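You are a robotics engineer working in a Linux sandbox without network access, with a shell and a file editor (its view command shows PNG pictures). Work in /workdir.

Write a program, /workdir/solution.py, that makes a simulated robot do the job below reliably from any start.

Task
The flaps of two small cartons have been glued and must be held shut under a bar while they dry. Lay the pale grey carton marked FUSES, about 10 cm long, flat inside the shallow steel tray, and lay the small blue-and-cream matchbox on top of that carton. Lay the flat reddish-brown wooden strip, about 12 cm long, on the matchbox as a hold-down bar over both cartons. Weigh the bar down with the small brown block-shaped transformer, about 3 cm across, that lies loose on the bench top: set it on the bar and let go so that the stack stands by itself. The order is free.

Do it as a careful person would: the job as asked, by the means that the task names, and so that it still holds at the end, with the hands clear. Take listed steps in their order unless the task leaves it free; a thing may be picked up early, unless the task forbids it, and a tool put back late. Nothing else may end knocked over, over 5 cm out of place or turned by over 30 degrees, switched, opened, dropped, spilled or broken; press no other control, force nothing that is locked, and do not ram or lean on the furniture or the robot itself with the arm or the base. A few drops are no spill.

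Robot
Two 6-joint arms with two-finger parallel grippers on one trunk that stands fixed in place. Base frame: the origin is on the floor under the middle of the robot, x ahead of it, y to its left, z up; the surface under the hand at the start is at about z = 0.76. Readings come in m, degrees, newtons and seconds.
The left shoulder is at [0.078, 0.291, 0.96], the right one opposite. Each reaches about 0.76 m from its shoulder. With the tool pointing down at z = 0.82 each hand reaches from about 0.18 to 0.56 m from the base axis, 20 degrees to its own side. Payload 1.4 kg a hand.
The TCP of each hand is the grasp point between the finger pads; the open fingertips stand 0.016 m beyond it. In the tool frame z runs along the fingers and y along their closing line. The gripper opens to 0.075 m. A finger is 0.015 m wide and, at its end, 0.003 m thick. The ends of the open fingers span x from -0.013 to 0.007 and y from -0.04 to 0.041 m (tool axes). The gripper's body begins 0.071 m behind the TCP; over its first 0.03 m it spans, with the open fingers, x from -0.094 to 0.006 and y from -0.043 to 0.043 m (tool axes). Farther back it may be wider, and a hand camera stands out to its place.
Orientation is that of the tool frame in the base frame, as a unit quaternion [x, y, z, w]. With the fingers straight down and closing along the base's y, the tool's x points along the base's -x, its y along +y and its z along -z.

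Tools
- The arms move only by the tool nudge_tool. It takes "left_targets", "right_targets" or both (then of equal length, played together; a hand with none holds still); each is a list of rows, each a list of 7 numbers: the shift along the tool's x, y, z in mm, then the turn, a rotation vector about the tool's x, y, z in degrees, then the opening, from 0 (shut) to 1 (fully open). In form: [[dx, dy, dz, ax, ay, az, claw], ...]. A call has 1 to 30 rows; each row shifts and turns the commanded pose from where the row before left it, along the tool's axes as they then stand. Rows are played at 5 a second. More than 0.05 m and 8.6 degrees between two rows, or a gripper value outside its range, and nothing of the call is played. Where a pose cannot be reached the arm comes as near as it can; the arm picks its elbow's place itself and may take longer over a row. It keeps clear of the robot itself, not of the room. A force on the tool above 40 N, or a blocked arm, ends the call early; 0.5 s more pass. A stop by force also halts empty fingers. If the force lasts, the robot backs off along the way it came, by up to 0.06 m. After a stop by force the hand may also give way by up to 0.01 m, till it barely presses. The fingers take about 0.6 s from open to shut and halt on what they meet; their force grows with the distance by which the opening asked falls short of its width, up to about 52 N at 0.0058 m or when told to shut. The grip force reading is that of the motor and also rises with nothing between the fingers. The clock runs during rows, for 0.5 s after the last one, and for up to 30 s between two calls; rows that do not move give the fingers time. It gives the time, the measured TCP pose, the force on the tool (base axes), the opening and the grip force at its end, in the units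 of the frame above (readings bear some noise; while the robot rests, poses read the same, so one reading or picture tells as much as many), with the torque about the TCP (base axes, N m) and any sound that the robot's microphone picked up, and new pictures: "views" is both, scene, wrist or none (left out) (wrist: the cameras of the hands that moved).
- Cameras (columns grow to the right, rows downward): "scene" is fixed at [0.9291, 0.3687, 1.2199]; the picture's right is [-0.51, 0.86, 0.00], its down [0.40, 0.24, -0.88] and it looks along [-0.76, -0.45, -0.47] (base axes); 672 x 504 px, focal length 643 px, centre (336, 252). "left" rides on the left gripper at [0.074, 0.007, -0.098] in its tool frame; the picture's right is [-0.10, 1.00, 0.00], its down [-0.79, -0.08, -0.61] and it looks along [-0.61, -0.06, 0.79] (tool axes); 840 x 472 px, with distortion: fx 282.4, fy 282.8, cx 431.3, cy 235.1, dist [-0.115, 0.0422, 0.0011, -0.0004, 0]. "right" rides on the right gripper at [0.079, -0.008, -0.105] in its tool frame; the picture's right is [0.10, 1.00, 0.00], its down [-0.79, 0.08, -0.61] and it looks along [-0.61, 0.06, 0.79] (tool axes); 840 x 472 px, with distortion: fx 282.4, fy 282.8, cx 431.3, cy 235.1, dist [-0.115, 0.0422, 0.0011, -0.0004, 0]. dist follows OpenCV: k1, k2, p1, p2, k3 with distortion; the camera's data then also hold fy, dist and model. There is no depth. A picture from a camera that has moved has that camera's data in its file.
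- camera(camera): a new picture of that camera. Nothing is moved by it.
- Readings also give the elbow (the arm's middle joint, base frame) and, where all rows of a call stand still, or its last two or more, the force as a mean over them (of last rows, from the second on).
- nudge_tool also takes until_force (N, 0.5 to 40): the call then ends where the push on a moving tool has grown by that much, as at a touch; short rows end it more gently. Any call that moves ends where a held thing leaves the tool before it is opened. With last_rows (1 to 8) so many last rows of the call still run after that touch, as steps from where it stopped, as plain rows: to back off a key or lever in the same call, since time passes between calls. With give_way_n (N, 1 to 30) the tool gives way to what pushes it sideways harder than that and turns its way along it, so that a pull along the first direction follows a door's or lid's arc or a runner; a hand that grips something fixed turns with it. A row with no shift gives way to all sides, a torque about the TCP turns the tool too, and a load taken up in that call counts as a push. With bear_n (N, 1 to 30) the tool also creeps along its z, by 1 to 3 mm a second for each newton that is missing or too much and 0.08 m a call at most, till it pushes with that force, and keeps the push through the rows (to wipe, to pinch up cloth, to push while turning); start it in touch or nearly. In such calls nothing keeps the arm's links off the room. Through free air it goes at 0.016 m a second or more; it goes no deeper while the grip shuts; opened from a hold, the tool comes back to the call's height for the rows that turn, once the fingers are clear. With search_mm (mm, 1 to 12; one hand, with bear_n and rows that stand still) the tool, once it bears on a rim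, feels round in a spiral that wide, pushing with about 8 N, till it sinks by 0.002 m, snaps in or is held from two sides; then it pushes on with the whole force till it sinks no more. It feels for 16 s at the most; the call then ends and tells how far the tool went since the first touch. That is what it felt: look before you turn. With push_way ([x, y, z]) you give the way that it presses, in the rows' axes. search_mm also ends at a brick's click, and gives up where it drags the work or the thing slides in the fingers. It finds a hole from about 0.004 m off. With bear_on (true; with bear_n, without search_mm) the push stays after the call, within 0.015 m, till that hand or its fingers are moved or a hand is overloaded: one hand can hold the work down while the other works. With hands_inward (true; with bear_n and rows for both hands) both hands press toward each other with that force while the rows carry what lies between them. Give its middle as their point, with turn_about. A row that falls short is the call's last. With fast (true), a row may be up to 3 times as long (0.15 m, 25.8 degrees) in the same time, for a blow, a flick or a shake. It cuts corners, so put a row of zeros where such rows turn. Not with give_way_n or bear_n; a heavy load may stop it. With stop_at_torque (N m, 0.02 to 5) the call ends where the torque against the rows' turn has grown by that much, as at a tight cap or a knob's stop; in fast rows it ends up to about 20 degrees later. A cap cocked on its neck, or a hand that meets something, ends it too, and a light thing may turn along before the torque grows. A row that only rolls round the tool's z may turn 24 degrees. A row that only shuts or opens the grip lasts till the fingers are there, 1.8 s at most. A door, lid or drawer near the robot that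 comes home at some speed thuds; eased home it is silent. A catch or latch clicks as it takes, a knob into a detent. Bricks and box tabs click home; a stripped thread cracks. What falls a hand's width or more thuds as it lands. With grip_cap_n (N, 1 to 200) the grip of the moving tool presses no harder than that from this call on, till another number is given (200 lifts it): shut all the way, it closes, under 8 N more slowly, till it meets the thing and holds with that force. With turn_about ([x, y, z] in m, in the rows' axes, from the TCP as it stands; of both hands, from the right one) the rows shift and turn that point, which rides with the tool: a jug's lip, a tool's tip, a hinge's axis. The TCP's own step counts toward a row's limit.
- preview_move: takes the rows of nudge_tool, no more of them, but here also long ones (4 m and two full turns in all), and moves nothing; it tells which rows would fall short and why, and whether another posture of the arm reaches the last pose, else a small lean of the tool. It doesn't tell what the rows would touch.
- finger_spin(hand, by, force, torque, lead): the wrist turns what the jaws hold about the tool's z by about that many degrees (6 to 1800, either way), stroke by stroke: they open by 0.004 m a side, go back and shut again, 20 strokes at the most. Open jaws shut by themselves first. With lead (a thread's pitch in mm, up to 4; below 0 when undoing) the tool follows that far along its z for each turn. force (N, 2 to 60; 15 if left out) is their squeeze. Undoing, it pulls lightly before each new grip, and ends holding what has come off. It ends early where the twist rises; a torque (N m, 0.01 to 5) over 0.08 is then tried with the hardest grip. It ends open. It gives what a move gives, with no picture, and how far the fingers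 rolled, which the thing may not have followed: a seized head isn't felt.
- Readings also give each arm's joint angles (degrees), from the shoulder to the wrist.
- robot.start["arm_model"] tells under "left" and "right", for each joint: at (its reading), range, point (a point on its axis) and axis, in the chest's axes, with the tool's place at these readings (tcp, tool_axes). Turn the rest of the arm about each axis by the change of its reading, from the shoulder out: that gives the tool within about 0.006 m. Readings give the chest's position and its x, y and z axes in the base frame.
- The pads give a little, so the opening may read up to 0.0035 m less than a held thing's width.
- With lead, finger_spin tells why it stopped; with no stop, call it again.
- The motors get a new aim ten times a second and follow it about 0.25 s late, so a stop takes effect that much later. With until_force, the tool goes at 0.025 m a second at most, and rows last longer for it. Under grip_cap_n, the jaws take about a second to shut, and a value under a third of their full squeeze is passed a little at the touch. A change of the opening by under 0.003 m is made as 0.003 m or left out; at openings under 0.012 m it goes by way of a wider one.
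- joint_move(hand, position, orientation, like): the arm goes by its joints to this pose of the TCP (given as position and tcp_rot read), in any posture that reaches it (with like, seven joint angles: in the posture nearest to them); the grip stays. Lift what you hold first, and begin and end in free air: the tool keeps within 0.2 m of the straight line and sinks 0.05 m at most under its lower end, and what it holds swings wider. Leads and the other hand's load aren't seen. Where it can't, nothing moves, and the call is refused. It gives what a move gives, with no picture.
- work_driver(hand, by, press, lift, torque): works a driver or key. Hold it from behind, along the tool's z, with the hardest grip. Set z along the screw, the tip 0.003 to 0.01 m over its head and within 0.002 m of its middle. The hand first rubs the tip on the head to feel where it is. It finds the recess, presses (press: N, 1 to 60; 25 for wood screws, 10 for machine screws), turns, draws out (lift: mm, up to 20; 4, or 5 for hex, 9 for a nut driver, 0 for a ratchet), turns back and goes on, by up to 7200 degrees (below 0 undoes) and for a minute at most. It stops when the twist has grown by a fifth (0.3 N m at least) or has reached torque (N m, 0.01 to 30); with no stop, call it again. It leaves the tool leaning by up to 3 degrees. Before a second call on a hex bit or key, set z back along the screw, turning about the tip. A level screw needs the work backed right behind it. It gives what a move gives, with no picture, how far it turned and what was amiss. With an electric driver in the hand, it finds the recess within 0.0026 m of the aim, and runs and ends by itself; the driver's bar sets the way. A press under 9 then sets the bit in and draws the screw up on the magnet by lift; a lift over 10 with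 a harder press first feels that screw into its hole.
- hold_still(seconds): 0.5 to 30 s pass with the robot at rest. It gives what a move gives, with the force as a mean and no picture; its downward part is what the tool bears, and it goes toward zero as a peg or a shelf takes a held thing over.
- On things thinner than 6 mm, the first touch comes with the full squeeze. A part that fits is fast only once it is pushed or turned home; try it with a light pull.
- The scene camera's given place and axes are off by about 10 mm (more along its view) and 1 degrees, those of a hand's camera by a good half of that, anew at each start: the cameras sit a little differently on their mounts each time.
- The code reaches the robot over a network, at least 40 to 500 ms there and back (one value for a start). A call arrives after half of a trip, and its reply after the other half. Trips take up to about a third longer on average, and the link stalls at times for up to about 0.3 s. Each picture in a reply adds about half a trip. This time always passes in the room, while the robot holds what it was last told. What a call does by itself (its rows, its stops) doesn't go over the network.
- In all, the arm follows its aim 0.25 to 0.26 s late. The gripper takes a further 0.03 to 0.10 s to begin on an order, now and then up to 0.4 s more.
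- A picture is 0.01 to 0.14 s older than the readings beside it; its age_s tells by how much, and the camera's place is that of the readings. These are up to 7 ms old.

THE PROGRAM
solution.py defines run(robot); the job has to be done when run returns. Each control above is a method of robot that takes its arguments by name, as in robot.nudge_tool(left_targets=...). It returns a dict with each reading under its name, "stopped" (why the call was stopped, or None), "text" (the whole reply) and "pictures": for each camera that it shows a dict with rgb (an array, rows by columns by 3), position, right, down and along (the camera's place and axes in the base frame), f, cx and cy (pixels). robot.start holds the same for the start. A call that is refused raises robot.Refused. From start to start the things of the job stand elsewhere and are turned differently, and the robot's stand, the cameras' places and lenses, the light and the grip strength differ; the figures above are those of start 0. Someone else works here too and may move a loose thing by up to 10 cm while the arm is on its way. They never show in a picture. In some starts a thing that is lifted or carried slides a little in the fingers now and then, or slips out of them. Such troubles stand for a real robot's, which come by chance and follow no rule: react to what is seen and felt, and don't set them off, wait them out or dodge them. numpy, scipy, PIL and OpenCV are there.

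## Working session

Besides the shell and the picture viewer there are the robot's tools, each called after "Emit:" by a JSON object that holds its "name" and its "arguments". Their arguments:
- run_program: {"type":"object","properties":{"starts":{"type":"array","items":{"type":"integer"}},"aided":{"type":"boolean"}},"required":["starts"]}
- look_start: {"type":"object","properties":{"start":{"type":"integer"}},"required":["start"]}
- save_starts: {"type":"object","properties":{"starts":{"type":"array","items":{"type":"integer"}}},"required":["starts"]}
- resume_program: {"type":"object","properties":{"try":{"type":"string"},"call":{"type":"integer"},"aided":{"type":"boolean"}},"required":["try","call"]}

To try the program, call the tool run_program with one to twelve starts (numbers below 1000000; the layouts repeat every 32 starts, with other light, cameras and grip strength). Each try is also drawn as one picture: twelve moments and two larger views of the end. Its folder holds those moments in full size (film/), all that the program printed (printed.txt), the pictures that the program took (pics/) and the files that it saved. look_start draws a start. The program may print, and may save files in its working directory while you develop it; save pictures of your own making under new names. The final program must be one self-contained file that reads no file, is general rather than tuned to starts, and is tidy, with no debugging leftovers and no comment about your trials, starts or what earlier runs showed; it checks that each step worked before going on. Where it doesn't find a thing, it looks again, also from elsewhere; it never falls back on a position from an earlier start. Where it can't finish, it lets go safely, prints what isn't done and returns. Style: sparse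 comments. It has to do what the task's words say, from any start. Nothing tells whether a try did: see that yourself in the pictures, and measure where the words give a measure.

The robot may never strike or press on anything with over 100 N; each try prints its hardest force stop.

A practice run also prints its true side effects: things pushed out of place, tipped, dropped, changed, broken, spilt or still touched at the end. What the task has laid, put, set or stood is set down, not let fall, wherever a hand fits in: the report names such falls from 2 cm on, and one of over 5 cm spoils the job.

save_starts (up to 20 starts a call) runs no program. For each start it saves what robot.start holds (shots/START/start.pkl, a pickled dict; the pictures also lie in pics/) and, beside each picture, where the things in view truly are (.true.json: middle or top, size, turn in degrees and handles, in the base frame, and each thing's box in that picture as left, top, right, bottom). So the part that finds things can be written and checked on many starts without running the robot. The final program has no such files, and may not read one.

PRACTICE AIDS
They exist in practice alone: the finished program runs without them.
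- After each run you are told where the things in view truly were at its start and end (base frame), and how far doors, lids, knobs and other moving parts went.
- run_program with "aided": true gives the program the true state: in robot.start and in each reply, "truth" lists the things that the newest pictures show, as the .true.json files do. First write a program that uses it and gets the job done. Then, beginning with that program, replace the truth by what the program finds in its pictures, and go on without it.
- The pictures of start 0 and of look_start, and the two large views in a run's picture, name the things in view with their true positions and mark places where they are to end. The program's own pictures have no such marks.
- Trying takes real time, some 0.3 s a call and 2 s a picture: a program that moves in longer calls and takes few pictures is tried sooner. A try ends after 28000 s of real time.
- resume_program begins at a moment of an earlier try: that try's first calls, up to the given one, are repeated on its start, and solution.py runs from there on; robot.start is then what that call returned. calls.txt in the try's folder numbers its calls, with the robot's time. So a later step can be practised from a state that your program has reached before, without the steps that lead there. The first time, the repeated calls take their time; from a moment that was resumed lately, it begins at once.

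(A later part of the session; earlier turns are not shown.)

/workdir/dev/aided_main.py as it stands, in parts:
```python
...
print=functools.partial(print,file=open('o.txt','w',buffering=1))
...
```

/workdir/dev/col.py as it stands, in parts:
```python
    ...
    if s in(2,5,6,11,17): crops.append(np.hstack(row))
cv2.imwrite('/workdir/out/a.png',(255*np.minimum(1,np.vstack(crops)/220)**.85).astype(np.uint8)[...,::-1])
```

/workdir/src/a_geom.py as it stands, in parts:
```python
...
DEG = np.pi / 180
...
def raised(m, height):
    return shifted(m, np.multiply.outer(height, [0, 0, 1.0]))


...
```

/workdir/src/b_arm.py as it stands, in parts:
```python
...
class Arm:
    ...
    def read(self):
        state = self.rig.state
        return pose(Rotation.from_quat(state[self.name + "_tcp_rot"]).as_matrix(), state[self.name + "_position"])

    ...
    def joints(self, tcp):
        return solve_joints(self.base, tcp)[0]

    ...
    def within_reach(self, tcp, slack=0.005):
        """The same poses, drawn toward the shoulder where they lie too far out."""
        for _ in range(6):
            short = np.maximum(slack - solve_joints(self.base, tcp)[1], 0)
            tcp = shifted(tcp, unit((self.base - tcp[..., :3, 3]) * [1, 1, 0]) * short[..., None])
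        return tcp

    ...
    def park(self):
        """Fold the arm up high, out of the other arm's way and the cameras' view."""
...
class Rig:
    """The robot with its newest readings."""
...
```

```bash
cd /workdir && for s in 4 9 11 18; do echo "=== $s"; cat runs/006_start$s/o.txt | cut -c1-220; done; cat dev/lab.py; ls runs/006_start4
```

```text
=== 4
carton right lean 20.0 yaw -113.0 gap 0.075 cost 1.6031264360894584 2.7578847313085015
   hover err [ 1.6 -1.1  3.2] [0.4 0.3 0.6] gap 0.075 None
   low err [-1.5 -0.8 -2.8] [-0.3  0.2  0.1] gap 0.075 None
   desc False err [-2.4 -1.  -0.1] [-0.6  0.8  0.3] gap 0.075 None
   shut err [-0.7  0.  -0.2] [-0.4  0.7  0.2] gap 0.0611 None
21.8
   lift err [-3.4 -2.3 -3.8] [-0.6  0.8  0.1] gap 0.0611 None
holds [-2.3  3.1 14.5] [-1.2  0.  14. ]
   over err [-1.1  1.3  2. ] [-0.3 -0.  -0.5] gap 0.0611 None
   near err [-3.9  0.7 -5.5] [-0.   1.  -0.2] gap 0.0611 None
   desc True err [-0.1  1.2  1.7] [-0.1  0.6  0. ] gap 0.061 None
   relax err [-0.5  2.   1.9] [-0.1  0.2 -0.1] gap 0.061 None
   open err [-0.7  2.   2. ] [-0.1  0.3 -0.2] gap 0.0739 None
placed [0. 0. 0.] 1.0000000000000142
matchbox right lean 25.0 yaw -34.99999999999999 gap 0.057999999999999996 cost 2.0404570095532506 3.571991480711526
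   hover err [-0.  -2.1 -2.2] [-0.5  0.4  0.7] gap 0.0579 None
   low err [-1.8 -1.7 -3.5] [-0.5 -0.   0.3] gap 0.0579 None
   desc True err [-0.3  0.2 13.3] [-0.3 -0.1  0.5] gap 0.0579 None
   shut err [-10.5  -9.9  12.1] [-3.2 -0.7  2.9] gap 0.0006 None
1.5
   lift err [-2.8 -3.6 -3.7] [-0.8 -0.3  0.9] gap 0.0003 None
holds [ 11.  -16.1  47.1] [-1.1  0.  13. ]
LOST taken
matchbox right lean 25.0 yaw -36.000000000000014 gap 0.057999999999999996 cost 1.9460073444407926 3.4775418155991225
   hover err [ 0.5 -1.2  2.7] [ 0.1 -0.  -0.1] gap 0.0579 None
   low err [-1.6 -0.3 -2.5] [-0.6  0.1  0. ] gap 0.0579 None
   desc True err [-1.  -0.7 13.4] [-0.5 -0.1  0.5] gap 0.0579 None
   shut err [-11.6  -9.4  12.1] [-3.2 -1.1  2.9] gap 0.0 None
1.5
   lift err [-4.3 -2.3 -2.5] [-0.5 -0.8  0.8] gap 0.0 None
holds [ 13.  -17.9  47.6] [-1.1  0.  13. ]
LOST taken
matchbox right lean 25.0 yaw -36.99999999999999 gap 0.057999999999999996 cost 1.842952813618619 3.3744872847769485
   hover err [-0.5 -1.9  2. ] [-0.1 -0.   0. ] gap 0.0579 None
   low err [-1.3 -1.4 -1.2] [-0.4  0.2 -0. ] gap 0.0579 None
   desc True err [-0.7  0.5 13.2] [-0.3  0.2  0.5] gap 0.0579 None
   shut err [-8.7  6.5  4.3] [-0.4 -2.7  0.3] gap 0.0 None
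0.1
   lift err [-4.9 -1.  -3.5] [-0.7 -0.5  0.3] gap 0.0 None
holds [ 494.1 -308.3  655.2] [-1.1  0.  13. ]
LOST taken
strip no plan
=== 9
carton right lean -5.0 yaw -166.0 gap 0.075 cost 0.9454712131179704 2.244964363385821
   hover err [ 4.4 -0.1  4.8] [ 0.1 -0.8  0.1] gap 0.075 None
   low err [-2.2 -0.1 -2.1] [-0.1  0.4  0.1] gap 0.075 None
   desc False err [-0.7  0.1 -1. ] [-0.1  0.6  0.3] gap 0.075 None
   shut err [-0.7  1.2 -1.3] [-0.1  0.5  0.2] gap 0.0605 None
25.2
   lift err [-1.6 -0.3 -5.4] [-0.   0.7  0.2] gap 0.0605 None
holds [-3.6 -1.8 12.8] [-3.4  0.  13.2]
   over err [-0.6 -0.2  1.4] [-0.3 -0.1 -0.4] gap 0.0605 None
   near err [-3.2  0.2 -3.6] [ 0.3 -0.1  0.1] gap 0.0605 None
   desc True err [ 0.7  1.  -0.2] [ 0.9 -0.1  0.2] gap 0.0605 None
   relax err [0.2 2.2 0.1] [0.9 0.1 0.2] gap 0.0603 None
   open err [0.2 1.8 0. ] [0.9 0.1 0.2] gap 0.0743 None
placed [1. 0. 0.] 0.0
matchbox right lean -14.999999999999998 yaw 123.0 gap 0.057999999999999996 cost 1.146524893150436 2.988793261172071
   hover err [-0.6  1.2 -0.5] [ 0.4 -0.2  0.6] gap 0.0594 None
   low err [-3.8  0.2 -3.2] [0.7 0.2 0.1] gap 0.0594 None
   desc False err [-0.7  0.2  0.5] [0.7 0.2 0.3] gap 0.0594 None
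   shut err [-0.9  0.5 -0.4] [0.7 0.3 0.2] gap 0.0355 None
22.9
   lift err [-4.2 -0.4 -3.9] [0.9 0.2 0.1] gap 0.0355 None
holds [-5.4 -0.5 12.1] [-3.9  0.  12.4]
   over err [-0.8  3.   2.8] [-0.4 -0.  -0.6] gap 0.0355 None
   near err [-2.6  1.8 -2.1] [ 0.1 -0.   0.1] gap 0.0355 None
   desc True err [-1.   1.2 -0.8] [0.5 0.3 0.4] gap 0.0355 None
   relax err [-1.6  2.4  0.3] [0.4 0.3 0.2] gap 0.0355 None
   open err [-0.5  2.9 -0.1] [-0.   0.5  0.1] gap 0.0504 None
placed [-4.  1.  0.] 2.0000000000000027
strip right lean 0.0 yaw -142.0 gap 0.052 cost 0.6858415101141492 3.3465877004376337
   hover err [-2.8 -1.8 -6.9] [-0.3  1.1  0.4] gap 0.0504 None
   low err [-1.5  1.  -3.3] [-0.1  0.3 -0. ] gap 0.0504 None
   desc False err [-0.1  1.   0. ] [-0.1  0.2  0.1] gap 0.0504 None
   shut err [-1.5  1.3 -1.6] [-0.3  0.5 -0.1] gap 0.0294 None
25.5
   lift err [ -2.9  -2.1 -10.5] [-0.1  1.3  0.1] gap 0.0294 None
holds [-4.4 -3.4 12.4] [-3.  0. 13.]
   over err [-3.9  1.8 -6.9] [ 0.9 -0.3 -0.8] gap 0.0294 None
   near err [-3.5  1.7 -6.2] [ 0.7  0.  -0.1] gap 0.0294 None
   desc True err [-0.7  1.5 -1.5] [0.6 0.2 0. ] gap 0.0294 None
   relax err [-0.9  3.1 -0.5] [ 0.3  0.4 -0.1] gap 0.0294 None
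   open err [-2.2  2.7 -0.9] [ 0.6  0.2 -0.1] gap 0.0443 None
placed [ 0.  2. -0.] 3.000000000000004
transformer left lean 35.0 yaw 135.0 gap 0.048 cost 2.40100929365441 4.402340272338154
   hover err [1.5 2.9 7.7] [-0.8 -0.5 -0.7] gap 0.0481 None
   low err [-0.5  2.8 -2.1] [-0.   0.1 -0.2] gap 0.0481 None
   desc True err [0.1 0.5 9.6] [-0.1  0.4 -0.4] gap 0.0479 None
   shut err [ 6.8 -0.9  9.9] [-0.9 -1.1  0.2] gap 0.0254 None
24.9
   lift err [ -4.2   4.3 -15.1] [-0.   1.7 -0.6] gap 0.0254 None
holds [ 4.9  7.8 20.9] [-1.5  0.  11.1]
   over err [27.6 55.4 -4.6] [ -6.9   0.8 -10.2] gap 0.0254 None
   near err [25.9 58.9 16.2] [ -6.9   0.8 -10.2] gap 0.0254 None
   desc True err [25.9 58.7 26.2] [ -6.9   0.8 -10.2] gap 0.0254 None
   relax err [ 38.  115.1  47.2] [-12.7   1.6 -19.4] gap 0.0254 None
   open err [ 38.2 116.1  46.9] [-12.6   1.7 -19.6] gap 0.0403 None
placed [ 44. 116. -60.] 1.0000000000000013
=== 11
carton right lean 29.999999999999996 yaw -148.0 gap 0.075 cost 4.096989475253536 5.32288975447235
   hover err [1.  0.3 3.4] [ 0.4 -0.1 -0.2] gap 0.075 None
   low err [-3.7  0.8 -4.1] [-0.5  0.7  0.1] gap 0.075 None
   desc False err [-0.2  0.5 -0.8] [-0.6  0.9  0.1] gap 0.075 None
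   shut err [ 0.   1.1 -1.4] [-0.7  0.6  0.2] gap 0.0596 None
20.6
   lift err [-5.6 -0.  -6.5] [-0.9  1.   0.4] gap 0.0596 None
holds [ 0.5 -1.6 12.7] [-0.2  0.  13.8]
   over err [ 0.2 -2.9  2.4] [0.3 0.  0.5] gap 0.0596 None
   near err [-3.1 -1.9 -5.3] [-0.7  0.8  0.2] gap 0.0596 None
   desc True err [1.2 1.4 0.3] [-0.6  0.8  0.3] gap 0.0596 None
   relax err [1.4 1.1 0.8] [-0.6  0.8  0.3] gap 0.0596 None
   open err [1.4 1.3 0.9] [-0.6  0.8  0.3] gap 0.0729 None
placed [-5. -4. 42.] -2.5444437451708134e-14
matchbox right lean 29.999999999999996 yaw 176.0 gap 0.057999999999999996 cost 1.9907857538875167 3.7746093731821837
   hover err [ 0.6 -0.2  1.2] [-0.3  0.6 -0.3] gap 0.0578 None
   low err [-1.1 -0.6  0.3] [-0.2  0.2 -0. ] gap 0.0578 None
   desc True err [-0.5  0.2 22.1] [-0.3 -0.   0.1] gap 0.0573 None
   shut err [ 7.7 15.1 21.6] [-3.  -2.   1.2] gap 0.0 None
16.1
   lift err [-5.2 -0.2 -7.6] [ 0.2  1.1 -0.6] gap 0.0 None
holds [  4.2 -11.8  47.2] [-0.7  0.  13. ]
LOST taken
matchbox right lean 29.999999999999996 yaw 176.0 gap 0.057999999999999996 cost 1.9908039526527181 3.6141294987631003
   hover err [-0.8  1.5  2.8] [-0.1 -0.2  0.1] gap 0.058 None
   low err [-1.8  1.   0.1] [-0.4 -0.  -0.1] gap 0.058 None
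   desc True err [-0.4  1.3 22.1] [-0.4 -0.1 -0.1] gap 0.0575 None
   shut err [ 7.9 13.3 21.5] [-3.1 -1.7  1.2] gap 0.0 None
40.5
   lift err [-5.7 -1.7 -8.4] [ 0.5  1.4 -0.6] gap 0.0 None
holds [  3.2 -11.   46.8] [-0.7  0.  13. ]
LOST taken
matchbox right lean 29.999999999999996 yaw 176.0 gap 0.057999999999999996 cost 1.9908282507670685 3.6141537968774493
   hover err [0.5 2.8 2.9] [-0.4 -0.3  0.2] gap 0.0575 None
   low err [-1.3  1.2  0.1] [-0.4 -0.1 -0.1] gap 0.0575 None
   desc True err [-0.5  6.8  8.5] [-2.1  0.2 -0.2] gap 0.0575 None
   shut err [ 3.9 13.1  7.6] [-3.9 -1.   0.7] gap 0.0134 None
21.4
   lift err [-5.1 -0.9 -7.4] [-0.2  1.1 -0.5] gap 0.0134 None
holds [ -0.8 -13.3   9. ] [-0.7  0.  13. ]
LOST taken
strip left lean 20.0 yaw 89.00000000000001 gap 0.052 cost 1.1005598517021848 3.0100694015722596
   hover err [ 2.  -0.8  6.4] [-1.   0.2  0.4] gap 0.0521 None
   low err [-0.6  1.2 -1.3] [ 0.   0.4 -0.2] gap 0.0521 None
   desc False err [-0.3  0.7 -1. ] [ 0.1  0.3 -0.2] gap 0.0521 None
   shut err [-0.7  1.3 -3.1] [ 0.1  0.4 -0.1] gap 0.0294 None
20.8
   lift err [-4.1  2.1 -7.5] [ 1.   0.5 -0.4] gap 0.0294 None
holds [-3.2 -0.7 12. ] [-1.2  0.  14. ]
   over err [ 0.7 -0.3  6.4] [0.4 0.1 0.2] gap 0.0294 None
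   near err [-0.2  1.7 -2.9] [-0.   0.2  0.3] gap 0.0294 None
   desc True err [-0.3  1.7 -0.6] [-0.8  0.6  0.3] gap 0.0294 None
   relax err [-0.3  1.4  0.1] [-0.7  0.5  0.4] gap 0.0294 None
   open err [0.2 1.7 0.3] [-0.7  0.5  0.4] gap 0.0443 None
placed [-2.  0.  0.] 0.0
transformer left lean 29.999999999999996 yaw 135.0 gap 0.048 cost 2.0566500268779655 3.511800019916376
   hover err [-1.4  1.5 -8.5] [-0.1  1.3 -0.5] gap 0.0483 None
   low err [-1.1  1.  -2.3] [-0.2  0.1 -0. ] gap 0.0483 None
   desc False err [ 0.9 -0.   0.4] [-0.1 -0.1  0.1] gap 0.0483 None
   shut err [ 0.3  1.1 -4.2] [-0.1  0.3  0. ] gap 0.0254 None
20.9
   lift err [ -5.7   2.7 -13.9] [ 0.5  1.6 -0.2] gap 0.0254 None
holds [-4.2 -2.8  9.1] [-1.7  0.  11.2]
   over err [-1.5  3.6 -9.4] [-0.8  1.2  0.6] gap 0.0254 None
   near err [-1.   3.4 -5.1] [-0.4  0.5  0.4] gap 0.0254 None
   desc True err [2.1 0.9 2.7] [-0.3 -0.   0.3] gap 0.0254 None
   relax err [2.2 1.1 4. ] [-0.2 -0.1  0.2] gap 0.0254 None
   open err [2.2 1.2 3.6] [-0.2 -0.   0.2] gap 0.0405 None
placed [1. 0. 0.] 0.0
=== 18
carton right lean 5.0 yaw -104.00000000000001 gap 0.075 cost 5.157617711033135 6.00994584391772
   hover err [2.9 0.2 3.5] [ 0.7 -0.1 -0. ] gap 0.075 None
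   low err [-2.1  0.2 -1.6] [-0.4 -0.1  0.1] gap 0.075 None
   desc False err [-0.9  0.2 -0.5] [-0.6  0.   0.1] gap 0.075 None
   shut err [-2.3  0.3 -1.7] [-0.8  0.2  0. ] gap 0.0596 None
21.0
   lift err [-3.  -0.1 -3.1] [-0.8  0.1 -0.1] gap 0.0596 None
holds [-3.7  1.1 11.4] [-2.6  0.  13.4]
   over err [ 0.8 -1.6  1.9] [-0.4 -0.5 -0.3] gap 0.0594 None
   near err [-2.6 -1.1 -5.7] [-0.4  0.5  0.1] gap 0.0594 None
   desc True err [0.6 0.5 1.6] [-0.2  0.3  0.1] gap 0.0594 None
   relax err [0.5 0.2 1.7] [-0.1  0.4  0.1] gap 0.0594 None
   open err [0.5 0.3 1.8] [-0.   0.4  0.1] gap 0.0743 None
placed [1. 0. 0.] -0.9999999999999887
matchbox right lean 10.0 yaw -71.00000000000001 gap 0.057999999999999996 cost 0.7038561275267095 2.2154400762870106
   hover err [ 1.2 -0.3 -2.2] [-0.3  0.4  0.7] gap 0.0584 None
   low err [-1.2  0.4 -3.1] [-0.2 -0.1  0.2] gap 0.0584 None
MOVED
matchbox right lean 5.0 yaw -78.0 gap 0.057999999999999996 cost 0.6595071281943865 2.3041618794432557
   hover err [-3.3  1.8  2.6] [ 0.1 -0.3 -0.2] gap 0.0584 None
   low err [-3.4  0.4 -2.7] [-0.4 -0.1  0. ] gap 0.0584 None
   desc False err [-0.2  0.8  0.3] [-0.2 -0.2  0.1] gap 0.0584 None
   shut err [-1.7 -0.5 -1.5] [-0.5 -0.   0.2] gap 0.0353 None
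21.0
   lift err [-4.2 -2.1 -7. ] [-0.5  0.1  0.2] gap 0.0353 None
holds [-2.5  2.8 11.4] [-2.7  0.  12.4]
   over err [-0.   0.7  2. ] [-0.  -0.5 -0.5] gap 0.0353 None
   near err [-1.2  0.9 -3.1] [-0.  -0.2 -0.1] gap 0.0353 None
   desc True err [-0.3  0.1  0.4] [ 0. -0.  0.] gap 0.0353 None
   relax err [-0.2 -0.3  0.9] [ 0.2 -0.3  0.1] gap 0.0353 None
   open err [ 0.1 -0.5  0.4] [ 0.5 -0.5  0.1] gap 0.0504 None
placed [ 0. -1.  0.] -1.0000000000000013
strip right lean 25.0 yaw -128.0 gap 0.052 cost 1.6013623368421623 3.079955946825433
   hover err [1.9 0.9 2.4] [ 0.6 -0.4 -0. ] gap 0.0504 None
   low err [-2.5  0.1 -2.9] [-0.   0.   0.1] gap 0.0504 None
   desc False err [-1.3 -0.3 -0.3] [-0.1  0.6  0.4] gap 0.0504 None
   shut err [0.1 1.4 0.1] [-0.2  0.5  0.1] gap 0.0292 None
25.5
   lift err [ -4.9  -3.5 -16.4] [-0.6  1.7  0.3] gap 0.0292 None
holds [-0.3  4.6 14.2] [-0.7  0.  13.9]
   over err [-3.3 -1.8 -6.4] [-0.3  1.2  0.6] gap 0.0292 None
   near err [-4.  -0.7 -4.1] [-0.2  0.6  0.4] gap 0.0292 None
   desc True err [-1.7  0.2 -0.6] [-0.2  0.5  0.4] gap 0.0292 None
   relax err [-1.  -0.3 -0.2] [0.  0.4 0.4] gap 0.0292 None
   open err [-1.1 -0.1 -0.3] [-0.1  0.4  0.4] gap 0.0441 None
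placed [ 0. -2. -0.] -0.9999999999999887
transformer left lean 40.0 yaw 135.0 gap 0.048 cost 3.3029146625854797 5.741079907254441
   hover err [0.  3.4 7.7] [-0.6 -0.6 -0.4] gap 0.0481 None
   low err [0.6 2.2 0.1] [-0.2 -0.1 -0.1] gap 0.0481 None
   desc True err [-0.3  0.3  7.3] [-0.1  0.4 -0.2] gap 0.0479 None
   shut err [ 7.2 -1.4  7.4] [-0.9 -1.1  0.7] gap 0.0254 None
21.0
   lift err [ -2.9   3.3 -13.6] [-0.   1.1 -0.3] gap 0.0254 None
holds [ 8.6  2.6 14.8] [-1.3  0.  11. ]
   over err [ -3.3   2.  -11.8] [0.1 1.3 0.3] gap 0.0254 None
   near err [-1.4  1.6 -2.4] [0.  0.4 0.1] gap 0.0254 None
   desc True err [ 2.5 -2.2 -0.6] [-0.  -0.4  0. ] gap 0.0254 None
   relax err [ 2.6 -2.9  0.5] [ 0.1 -0.7  0.1] gap 0.0254 None
   open err [ 2.3 -3.2  0.5] [ 0.1 -0.7  0.1] gap 0.0405 None
placed [ 3. -3.  0.] 2.0000000000000027
import pickle,json,numpy as np,cv2
from scipy.spatial.transform import Rotation as Ro
from scipy.optimize import least_squares
np.set_printoptions(precision=1,suppress=True,linewidth=170)
NAMES={'fuse box':'carton','parts tray':'tray','matchbox':'matchbox','wooden offcut':'strip','small transformer':'transformer'}
def rz(a): c,s=np.cos(a),np.sin(a); return np.array([[c,-s,0],[s,c,0],[0,0,1.]])
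def proj(pic,R,p,P):
    c=(P-p)@R; x,y=c[...,0]/c[...,2],c[...,1]/c[...,2]
    if 'dist' in pic:
        k1,k2,p1,p2,_=pic['dist'];r=x*x+y*y;k=1+k1*r+k2*r*r
        x,y=x*k+2*p1*x*y+p2*(r+2*x*x),y*k+p1*(r+2*y*y)+2*p2*x*y
    return np.stack([x*pic['f']+pic['cx'],y*pic.get('fy',pic['f'])+pic['cy']],-1)
SG=np.array([[i,j,k] for i in(-1,1) for j in(-1,1) for k in(-1,1)])
def corners(t): return (SG*np.array(t['size'])/2)@rz(np.radians(t['yaw'])).T+t['centre']
def fitbox(pic,things):
    R0=np.array([pic['right'],pic['down'],pic['along']]).T;p0=np.array(pic['position']);H,W=pic['rgb'].shape[:2]
    ts=[t for t in things if t['name'] in NAMES and 'box' in t]
    def res(x):
        R=Ro.from_rotvec(x[:3]).as_matrix()@R0;r=[x[:3]/.06*.3,x[3:]/.012*.3]
        for t in ts:
            uv=proj(pic,R,p0+x[3:],corners(t));b=np.array(t['box'],float)
            e=np.r_[uv.min(0),uv.max(0)]-b
            e[(b<=0)|(b>=[9e9,9e9,W-1,H-1])]=0
            r.append(e*(.3 if t['name']=='parts tray' else 1))
        return np.concatenate(r)
    s=least_squares(res,np.zeros(6),loss='soft_l1',x_scale=.01)
    return Ro.from_rotvec(s.x[:3]).as_matrix()@R0,p0+s.x[3:],s.x,np.sqrt(np.mean(s.fun[6:]**2)) if ts else 9,len(ts)
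if __name__=='__main__':
    for s in range(20):
        d=pickle.load(open(f'/workdir/shots/{s}/start.pkl','rb'));o=''
        for c in ['scene','left','right']:
            th=json.load(open(f'/workdir/shots/{s}/pics/000_{c}.true.json'))['things']
            R,p,x,e,n=fitbox(d['pictures'][c],th)
            o+=f" {c[0]} n{n} {np.degrees(x[:3])} {x[3:]*1e3} e{e:.1f} |"
        print(s,o)
calls.txt
film
film.png
log.pkl
o.txt
pics
printed.txt
solution.py
```

```bash
cd /workdir && tail -32 runs/006_start9/calls.txt | cut -c1-260; python -c "
import pickle,numpy as np
np.set_printoptions(precision=3,suppress=True,linewidth=160)
L=pickle.load(open('runs/006_start9/log.pkl','rb'))
for e in L:
    if 'transformer' in e['tag'] and e['cam']!='scene':
        s=e['state'];print(e['tag'],s['left_joint angles'],s['left_position'],e['told'][:3,3],s['left_wrist_force'],s['stopped'])
"
```

```text
103 153.7 s nudge_tool
104 159.9 s nudge_tool
105 160.2 s camera
106 160.7 s camera
107 164.5 s nudge_tool
108 164.9 s camera
109 167.2 s nudge_tool
110 169.3 s nudge_tool
111 171.1 s nudge_tool
112 173.0 s nudge_tool
113 173.4 s camera
114 175.6 s nudge_tool
115 175.9 s camera
116 177.7 s nudge_tool
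117 178.1 s camera
118 178.6 s camera
119 180.9 s nudge_tool
120 181.3 s camera
121 181.8 s camera
122 183.1 s nudge_tool
123 183.4 s camera
124 185.7 s nudge_tool
125 186.0 s camera
126 189.1 s nudge_tool
127 190.3 s nudge_tool
128 190.7 s camera
129 193.2 s nudge_tool
130 193.5 s camera
131 194.1 s camera
132 197.9 s nudge_tool
133 198.3 s camera
134 198.8 s camera
transformer hover [22.4, 44.6, 0.0, 75.9, 25.9, 77.9, -18.0] [0.5551, 0.0723, 0.853] [0.554 0.069 0.845] [-2.9, 1.7, 1.4] None
transformer low [22.4, 49.0, 0.0, 79.6, 18.6, 77.4, -18.6] [0.5531, 0.0722, 0.8032] [0.552 0.073 0.796] [-1.8, 0.2, 1.7] None
transformer around [22.6, 51.1, 0.0, 79.7, 16.5, 77.5, -18.3] [0.5537, 0.0699, 0.7869] [0.552 0.07  0.767] [-2.6, 2.0, 8.2] None
transformer shut [22.6, 51.4, 0.0, 79.7, 14.5, 77.9, -18.5] [0.5604, 0.0685, 0.7872] [0.552 0.07  0.767] [-5.2, 2.5, 5.3] None
transformer lifted [22.6, 49.3, 0.0, 78.7, 20.7, 77.9, -18.4] [0.5494, 0.0737, 0.8022] [0.554 0.069 0.817] [0.3, -0.1, -3.3] None
transformer over [30.0, 53.3, 0.0, 54.4, 42.4, 72.8, -27.1] [0.5379, -0.0101, 0.8743] [ 0.51  -0.065  0.879] [-6.6, 3.4, -1.8] None
transformer near [30.0, 53.3, 0.0, 54.3, 42.4, 72.8, -27.1] [0.5379, -0.0102, 0.8744] [ 0.512 -0.066  0.848] [-5.9, 4.7, -1.6] None
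transformer down [30.0, 53.3, 0.0, 54.3, 42.4, 72.8, -27.1] [0.5379, -0.0104, 0.8744] [ 0.51  -0.068  0.84 ] [-6.1, 4.0, -1.4] None
transformer open [24.7, 47.2, 0.0, 60.4, 42.0, 75.8, -21.9] [0.5502, 0.047, 0.8951] [ 0.538 -0.01   0.874] [5.0, -2.0, -1.0] None
transformer left [19.4, 40.0, 0.0, 52.0, 55.9, 78.5, -17.0] [0.5513, 0.1049, 0.9882] [0.55  0.047 0.955] [-8.6, 1.8, -3.4] None
```

View /workdir/runs/006_start9/film.png

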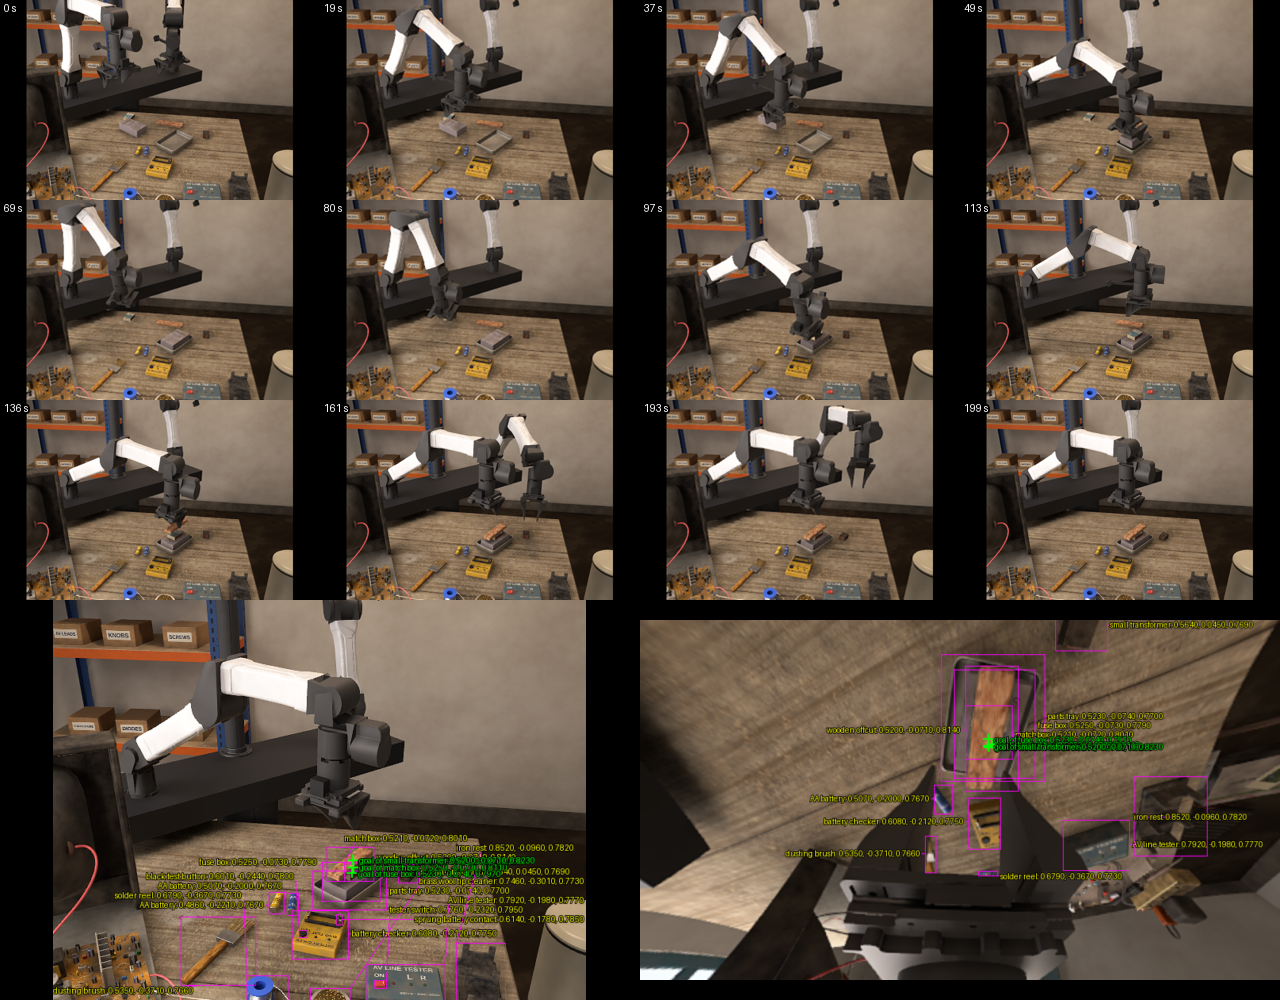

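```bash
cd /workdir && sed -n 92,106p runs/006_start9/calls.txt | cut -c1-260; head -3 runs/006_start9/calls.txt; cat runs/006_start9/printed.txt | tail; python -c "
import pickle,numpy as np
np.set_printoptions(precision=3,suppress=True,linewidth=160)
L=pickle.load(open('runs/006_start9/log.pkl','rb'))
for e in L:
    if e['cam']!='scene' and ('strip' in e['tag'] or 'hover' in e['tag']):
        s=e['state'];print(e['tag'],s['right_joint angles'],s['right_position'],s['right_wrist_force'],s['stopped'])
"
```

```text
92 141.8 s nudge_tool
93 143.3 s nudge_tool
94 144.7 s nudge_tool
95 146.2 s nudge_tool
96 146.6 s camera
97 148.0 s nudge_tool
98 149.2 s nudge_tool
99 149.6 s camera
100 151.4 s nudge_tool
101 151.7 s camera
102 152.2 s camera
103 153.7 s nudge_tool
104 159.9 s nudge_tool
105 160.2 s camera
106 160.7 s camera
1 4.2 s nudge_tool
2 4.6 s camera
3 7.3 s nudge_tool
carton hover [25.6, 27.9, 0.0, 98.0, 58.0, 89.3, 11.7] [0.3413, -0.1526, 0.8613] [0.6, -0.7, 1.3] None
matchbox hover [28.1, 8.5, 0.0, 133.0, 40.2, 75.3, 85.4] [0.2391, -0.1083, 0.8435] [2.7, 1.0, 0.1] None
strip hover [41.4, 57.7, 0.0, 52.2, 71.1, 89.7, 3.8] [0.3918, -0.0026, 0.8341] [-2.0, -2.2, -1.9] None
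strip low [41.6, 59.5, 0.0, 57.1, 63.7, 89.9, 3.6] [0.3931, 0.0002, 0.7977] [0.3, 0.9, 1.5] None
strip around [41.5, 61.1, 0.0, 58.4, 60.7, 89.9, 3.6] [0.3945, 0.0002, 0.779] [-0.3, -0.6, 1.1] None
strip shut [41.6, 61.4, 0.0, 58.3, 60.8, 89.7, 3.6] [0.3931, 0.0005, 0.7774] [-7.7, -6.2, 1.2] None
strip lifted [41.4, 59.4, 0.0, 55.1, 66.9, 89.8, 3.6] [0.3917, -0.0029, 0.8085] [1.7, 2.1, -2.1] None
strip over [22.2, 64.7, 0.0, 35.2, 81.1, 90.1, 98.4] [0.5184, -0.0662, 0.8495] [3.9, 2.7, -0.9] None
strip near [21.6, 62.6, 0.0, 43.9, 74.3, 89.9, 98.5] [0.5177, -0.0716, 0.8293] [-5.4, -1.8, 0.0] None
strip down [21.4, 63.4, 0.0, 43.6, 73.5, 89.7, 98.5] [0.5205, -0.0718, 0.824] [0.4, -0.2, 2.8] None
strip open [21.6, 63.1, 0.0, 43.9, 73.5, 89.6, 98.5] [0.519, -0.0706, 0.8246] [-5.6, -1.8, -0.4] None
strip left [21.7, 63.0, 0.0, 30.7, 86.7, 89.6, 98.5] [0.5156, -0.071, 0.8841] [-2.8, -0.6, -0.6] None
transformer hover [21.7, 58.4, 0.0, 34.9, 87.6, 89.7, 98.4] [0.5039, -0.0755, 0.9043] [6.7, 2.5, 1.1] None
```

```bash
cd /workdir && cp solution.py dev/aided_solution.py && cat > dev/t_park_main.py <<'E'
def run(robot):
    rig=Rig(robot);L,R=rig.arms
    old=rig.call
    def call(c,**k):
        r=old(c,**k);print(c,len(k.get('right_targets',[])),r['stopped'],r['text'][:400].replace('\n',' | '));return r
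    rig.call=call
    R.told=raised(R.read,0.0)
    print(R.joints(R.read)/DEG, R.joints(R.within_reach(raised(R.read,.94-R.read[2,3])))/DEG)
    R.park()
    print(rig.state['right_joint angles'])
E
cat src/a_geom.py <(echo;echo) src/b_arm.py <(echo;echo) src/d_plan.py <(echo;echo) dev/t_park_main.py > solution.py
```

```text
(no output)
```

Emit:
{"name": "resume_program", "arguments": {"try": "006_start9", "call": 102}}

```text
start 9: the program ran to its end; ended at 154 s after 1 calls; force stops 0; side effects: none; picture: runs/007_start9/film.png
truly, at the start (base frame, m): fuse box middle [0.339, -0.152, 0.775], turned 104.0 degrees; parts tray middle [0.523, -0.074, 0.77], turned -79.0 degrees; matchbox middle [0.24, -0.11, 0.767], turned -147.0 degrees; wooden offcut middle [0.397, 0.001, 0.766], turned -142.0 degrees; small transformer middle [0.559, 0.064, 0.769], turned 45.0 degrees; AA battery middle [0.486, -0.221, 0.767], turned 130.0 degrees; AA battery middle [0.507, -0.2, 0.767], turned 138.0 degrees; dusting brush middle [0.535, -0.371, 0.766], turned 115.0 degrees; black test button middle [0.601, -0.244, 0.78], slid to -0.0 (shut 0.0, open 0.001); sprung battery contact middle [0.614, -0.178, 0.785], slid to -0.0 (shut 0.0, open 0.004); battery checker middle [0.608, -0.212, 0.775], turned -143.0 degrees; anode lead middle [0.458, -0.557, 0.897]; opened television middle [0.423, -0.647, 0.926], turned 78.0 degrees; yoke harness middle [0.446, -0.612, 0.867]; solder reel middle [0.679, -0.367, 0.773], turned 5.0 degrees
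truly, at the end (base frame, m): fuse box middle [0.525, -0.073, 0.779], turned 11.0 degrees; parts tray middle [0.523, -0.074, 0.77], turned -78.0 degrees; matchbox middle [0.521, -0.072, 0.801], turned -167.0 degrees; wooden offcut middle [0.52, -0.071, 0.814], turned 106.0 degrees; small transformer middle [0.559, 0.064, 0.769], turned 45.0 degrees; AA battery middle [0.507, -0.2, 0.767], turned 138.0 degrees; sprung battery contact middle [0.614, -0.178, 0.785], slid to -0.0 (shut 0.0, open 0.004); AA battery middle [0.486, -0.221, 0.767], turned 130.0 degrees; battery checker middle [0.608, -0.212, 0.775], turned -143.0 degrees; black test button middle [0.601, -0.244, 0.78], slid to -0.0 (shut 0.0, open 0.001); dusting brush middle [0.535, -0.371, 0.766], turned 115.0 degrees; tester switch middle [0.776, -0.232, 0.795], turned to -10.0 degrees (shut -10.0, open 10.0); AV line tester middle [0.792, -0.198, 0.777], turned 49.0 degrees; brass wool tip cleaner middle [0.746, -0.301, 0.773], turned 45.0 degrees; solder reel middle [0.679, -0.367, 0.773], turned 5.0 degrees; iron rest middle [0.852, -0.096, 0.782], turned 133.0 degrees
truly, parts that move: black test button slides from 0 (shut) to 1 (open) mm: -0 at the start, -0 to -0 on the way, -0 at the end; sprung battery contact slides from 0 (shut) to 4 (open) mm: -0 at the start, -0 to -0 on the way, -0 at the end; tester switch turns from -10 (shut) to 10 (open) degrees: -10 at the start, -10 to -10 on the way, -10 at the end
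[21.64516671 63.07865605 30.53894255 86.86710518  0.38177328 98.40846652] [21.41240609 56.7054024  29.72657901 94.05426926  0.37980108 98.17570912]
nudge_tool 25 None time_s: 153.7 | left_position: [0.3704, 0.2142, 1.3153] | left_tcp_rot: [0.102, 0.759, -0.085, 0.637] | left_wrist_force: [0.1, -0.4, -0.3] | left_ft_torque: [-0.01, 0.0, -0.03] | left_finger_gap: 0.075 | left_finger_force: 0.0 | left_joint angles: [15.5, -19.9, 0.0, 74.0, 46.0, 90.2, 0.0] | left_elbow: [-0.0068, 0.319, 1.208] | right_position: [0.5048, -0.0757, 0.9039] | right_tcp_rot: [0.621, 0.784, -0.005, -0.006]
[21.6, 58.7, 0.0, 34.2, 87.9, 89.7, 98.4]
```

```bash
cd /workdir && sed -i 's/r\[.text.\]\[:400\]/r["text"][-700:],list(r)/; s/,list(r).replace(.\\n.,. | .)/,list(r)/' dev/t_park_main.py && cat dev/t_park_main.py && cat src/a_geom.py <(echo;echo) src/b_arm.py <(echo;echo) src/d_plan.py <(echo;echo) dev/t_park_main.py > solution.py
```

```text
def run(robot):
    rig=Rig(robot);L,R=rig.arms
    old=rig.call
    def call(c,**k):
        r=old(c,**k);print(c,len(k.get('right_targets',[])),r['stopped'],r["text"][-700:],list(r));return r
    rig.call=call
    R.told=raised(R.read,0.0)
    print(R.joints(R.read)/DEG, R.joints(R.within_reach(raised(R.read,.94-R.read[2,3])))/DEG)
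    R.park()
    print(rig.state['right_joint angles'])
```

Emit:
{"name": "resume_program", "arguments": {"try": "006_start9", "call": 102}}

```text
start 9: the program ran to its end; ended at 154 s after 1 calls; force stops 0; side effects: none; picture: runs/008_start9/film.png
truly, at the start (base frame, m): fuse box middle [0.339, -0.152, 0.775], turned 104.0 degrees; parts tray middle [0.523, -0.074, 0.77], turned -79.0 degrees; matchbox middle [0.24, -0.11, 0.767], turned -147.0 degrees; wooden offcut middle [0.397, 0.001, 0.766], turned -142.0 degrees; small transformer middle [0.559, 0.064, 0.769], turned 45.0 degrees; AA battery middle [0.486, -0.221, 0.767], turned 130.0 degrees; AA battery middle [0.507, -0.2, 0.767], turned 138.0 degrees; dusting brush middle [0.535, -0.371, 0.766], turned 115.0 degrees; black test button middle [0.601, -0.244, 0.78], slid to -0.0 (shut 0.0, open 0.001); sprung battery contact middle [0.614, -0.178, 0.785], slid to -0.0 (shut 0.0, open 0.004); battery checker middle [0.608, -0.212, 0.775], turned -143.0 degrees; anode lead middle [0.458, -0.557, 0.897]; opened television middle [0.423, -0.647, 0.926], turned 78.0 degrees; yoke harness middle [0.446, -0.612, 0.867]; solder reel middle [0.679, -0.367, 0.773], turned 5.0 degrees
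truly, at the end (base frame, m): fuse box middle [0.525, -0.073, 0.779], turned 11.0 degrees; parts tray middle [0.523, -0.074, 0.77], turned -78.0 degrees; matchbox middle [0.521, -0.072, 0.801], turned -167.0 degrees; wooden offcut middle [0.52, -0.071, 0.814], turned 106.0 degrees; small transformer middle [0.559, 0.064, 0.769], turned 45.0 degrees; AA battery middle [0.507, -0.2, 0.767], turned 138.0 degrees; sprung battery contact middle [0.614, -0.178, 0.785], slid to -0.0 (shut 0.0, open 0.004); AA battery middle [0.486, -0.221, 0.767], turned 130.0 degrees; battery checker middle [0.608, -0.212, 0.775], turned -143.0 degrees; black test button middle [0.601, -0.244, 0.78], slid to -0.0 (shut 0.0, open 0.001); dusting brush middle [0.535, -0.371, 0.766], turned 115.0 degrees; tester switch middle [0.776, -0.232, 0.795], turned to -10.0 degrees (shut -10.0, open 10.0); AV line tester middle [0.792, -0.198, 0.777], turned 49.0 degrees; brass wool tip cleaner middle [0.746, -0.301, 0.773], turned 45.0 degrees; solder reel middle [0.679, -0.367, 0.773], turned 5.0 degrees; iron rest middle [0.852, -0.096, 0.782], turned 133.0 degrees
truly, parts that move: black test button slides from 0 (shut) to 1 (open) mm: -0 at the start, -0 to -0 on the way, -0 at the end; sprung battery contact slides from 0 (shut) to 4 (open) mm: -0 at the start, -0 to -0 on the way, -0 at the end; tester switch turns from -10 (shut) to 10 (open) degrees: -10 at the start, -10 to -10 on the way, -10 at the end
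[21.64516671 63.07865605 30.53894255 86.86710518  0.38177328 98.40846652] [21.41240609 56.7054024  29.72657901 94.05426926  0.37980108 98.17570912]
nudge_tool 25 None 5.5, -19.9, 0.0, 74.0, 46.0, 90.2, 0.0]
left_elbow: [-0.0068, 0.319, 1.208]
right_position: [0.5055, -0.075, 0.9041]
right_tcp_rot: [0.621, 0.784, -0.005, -0.007]
right_wrist_force: [6.0, 1.8, 1.2]
right_ft_torque: [0.01, -0.06, 0.05]
right_finger_gap: 0.0443
right_finger_force: 0.1
right_joint angles: [21.7, 59.2, 0.0, 33.4, 88.3, 89.6, 98.4]
right_elbow: [0.2891, -0.2091, 1.0949]
right hand out of reach, approached as far as the arm can: row 2 (row 2: joint 4 at its end (1 is at the shoulder); short by 0.031 m and 0.0 degrees)
right joints allow a turn about the tool's z of: [10.0, 0.0]
chest position: [0.0001, 0.0001, 0.9601]
chest axes: [[1.0, 0.0, 0.0], [0.0, 1.0, 0.0], [0.0, 0.0, 1.0]] ['stopped', 'text', 'time_s', 'left_position', 'left_tcp_rot', 'left_wrist_force', 'left_ft_torque', 'left_finger_gap', 'left_finger_force', 'left_joint angles', 'left_elbow', 'right_position', 'right_tcp_rot', 'right_wrist_force', 'right_ft_torque', 'right_finger_gap', 'right_finger_force', 'right_joint angles', 'right_elbow', 'right hand out of reach, approached as far as the arm can', "right joints allow a turn about the tool's z of", 'chest position', 'chest axes', 'pictures']
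[21.7, 59.2, 0.0, 33.4, 88.3, 89.6, 98.4]
```

```bash
cd /workdir && cp dev/aided_solution.py solution.py && cat > dev/mont.py <<'E'
import pickle,sys,cv2,numpy as np
def load(run):
    L=pickle.load(open(f'/workdir/runs/{run}/log.pkl','rb'))
    return L
def img(e): return cv2.imdecode(e['pic']['rgb'],1)
def sheet(ims,cols,path,w=None):
    if w: ims=[cv2.resize(i,(w,int(i.shape[0]*w/i.shape[1])),interpolation=cv2.INTER_AREA) for i in ims]
    H=max(i.shape[0] for i in ims);W=max(i.shape[1] for i in ims)
    S=np.zeros((H*-(-len(ims)//cols),W*cols,3),np.uint8)
    for k,i in enumerate(ims): S[k//cols*H:k//cols*H+i.shape[0],k%cols*W:k%cols*W+i.shape[1]]=i
    cv2.imwrite(path,S[...,::-1])
def label(i,t):
    i=np.ascontiguousarray(i);cv2.putText(i,t,(4,16),0,.55,(255,255,0),1,16);return i
if __name__=='__main__':
    L=load(sys.argv[1]);tags=sys.argv[2].split(',')
    ims=[label(img(e)[0:400,190:670].copy(),e['tag']) for e in L if e['cam']!='scene' and e['tag'].split()[-1] in tags]
    sheet(ims,len(tags),'out/a.png',w=400)
E
python dev/mont.py 006_start2 hover,low,lifted,near,left
```

```text
(no output)
```

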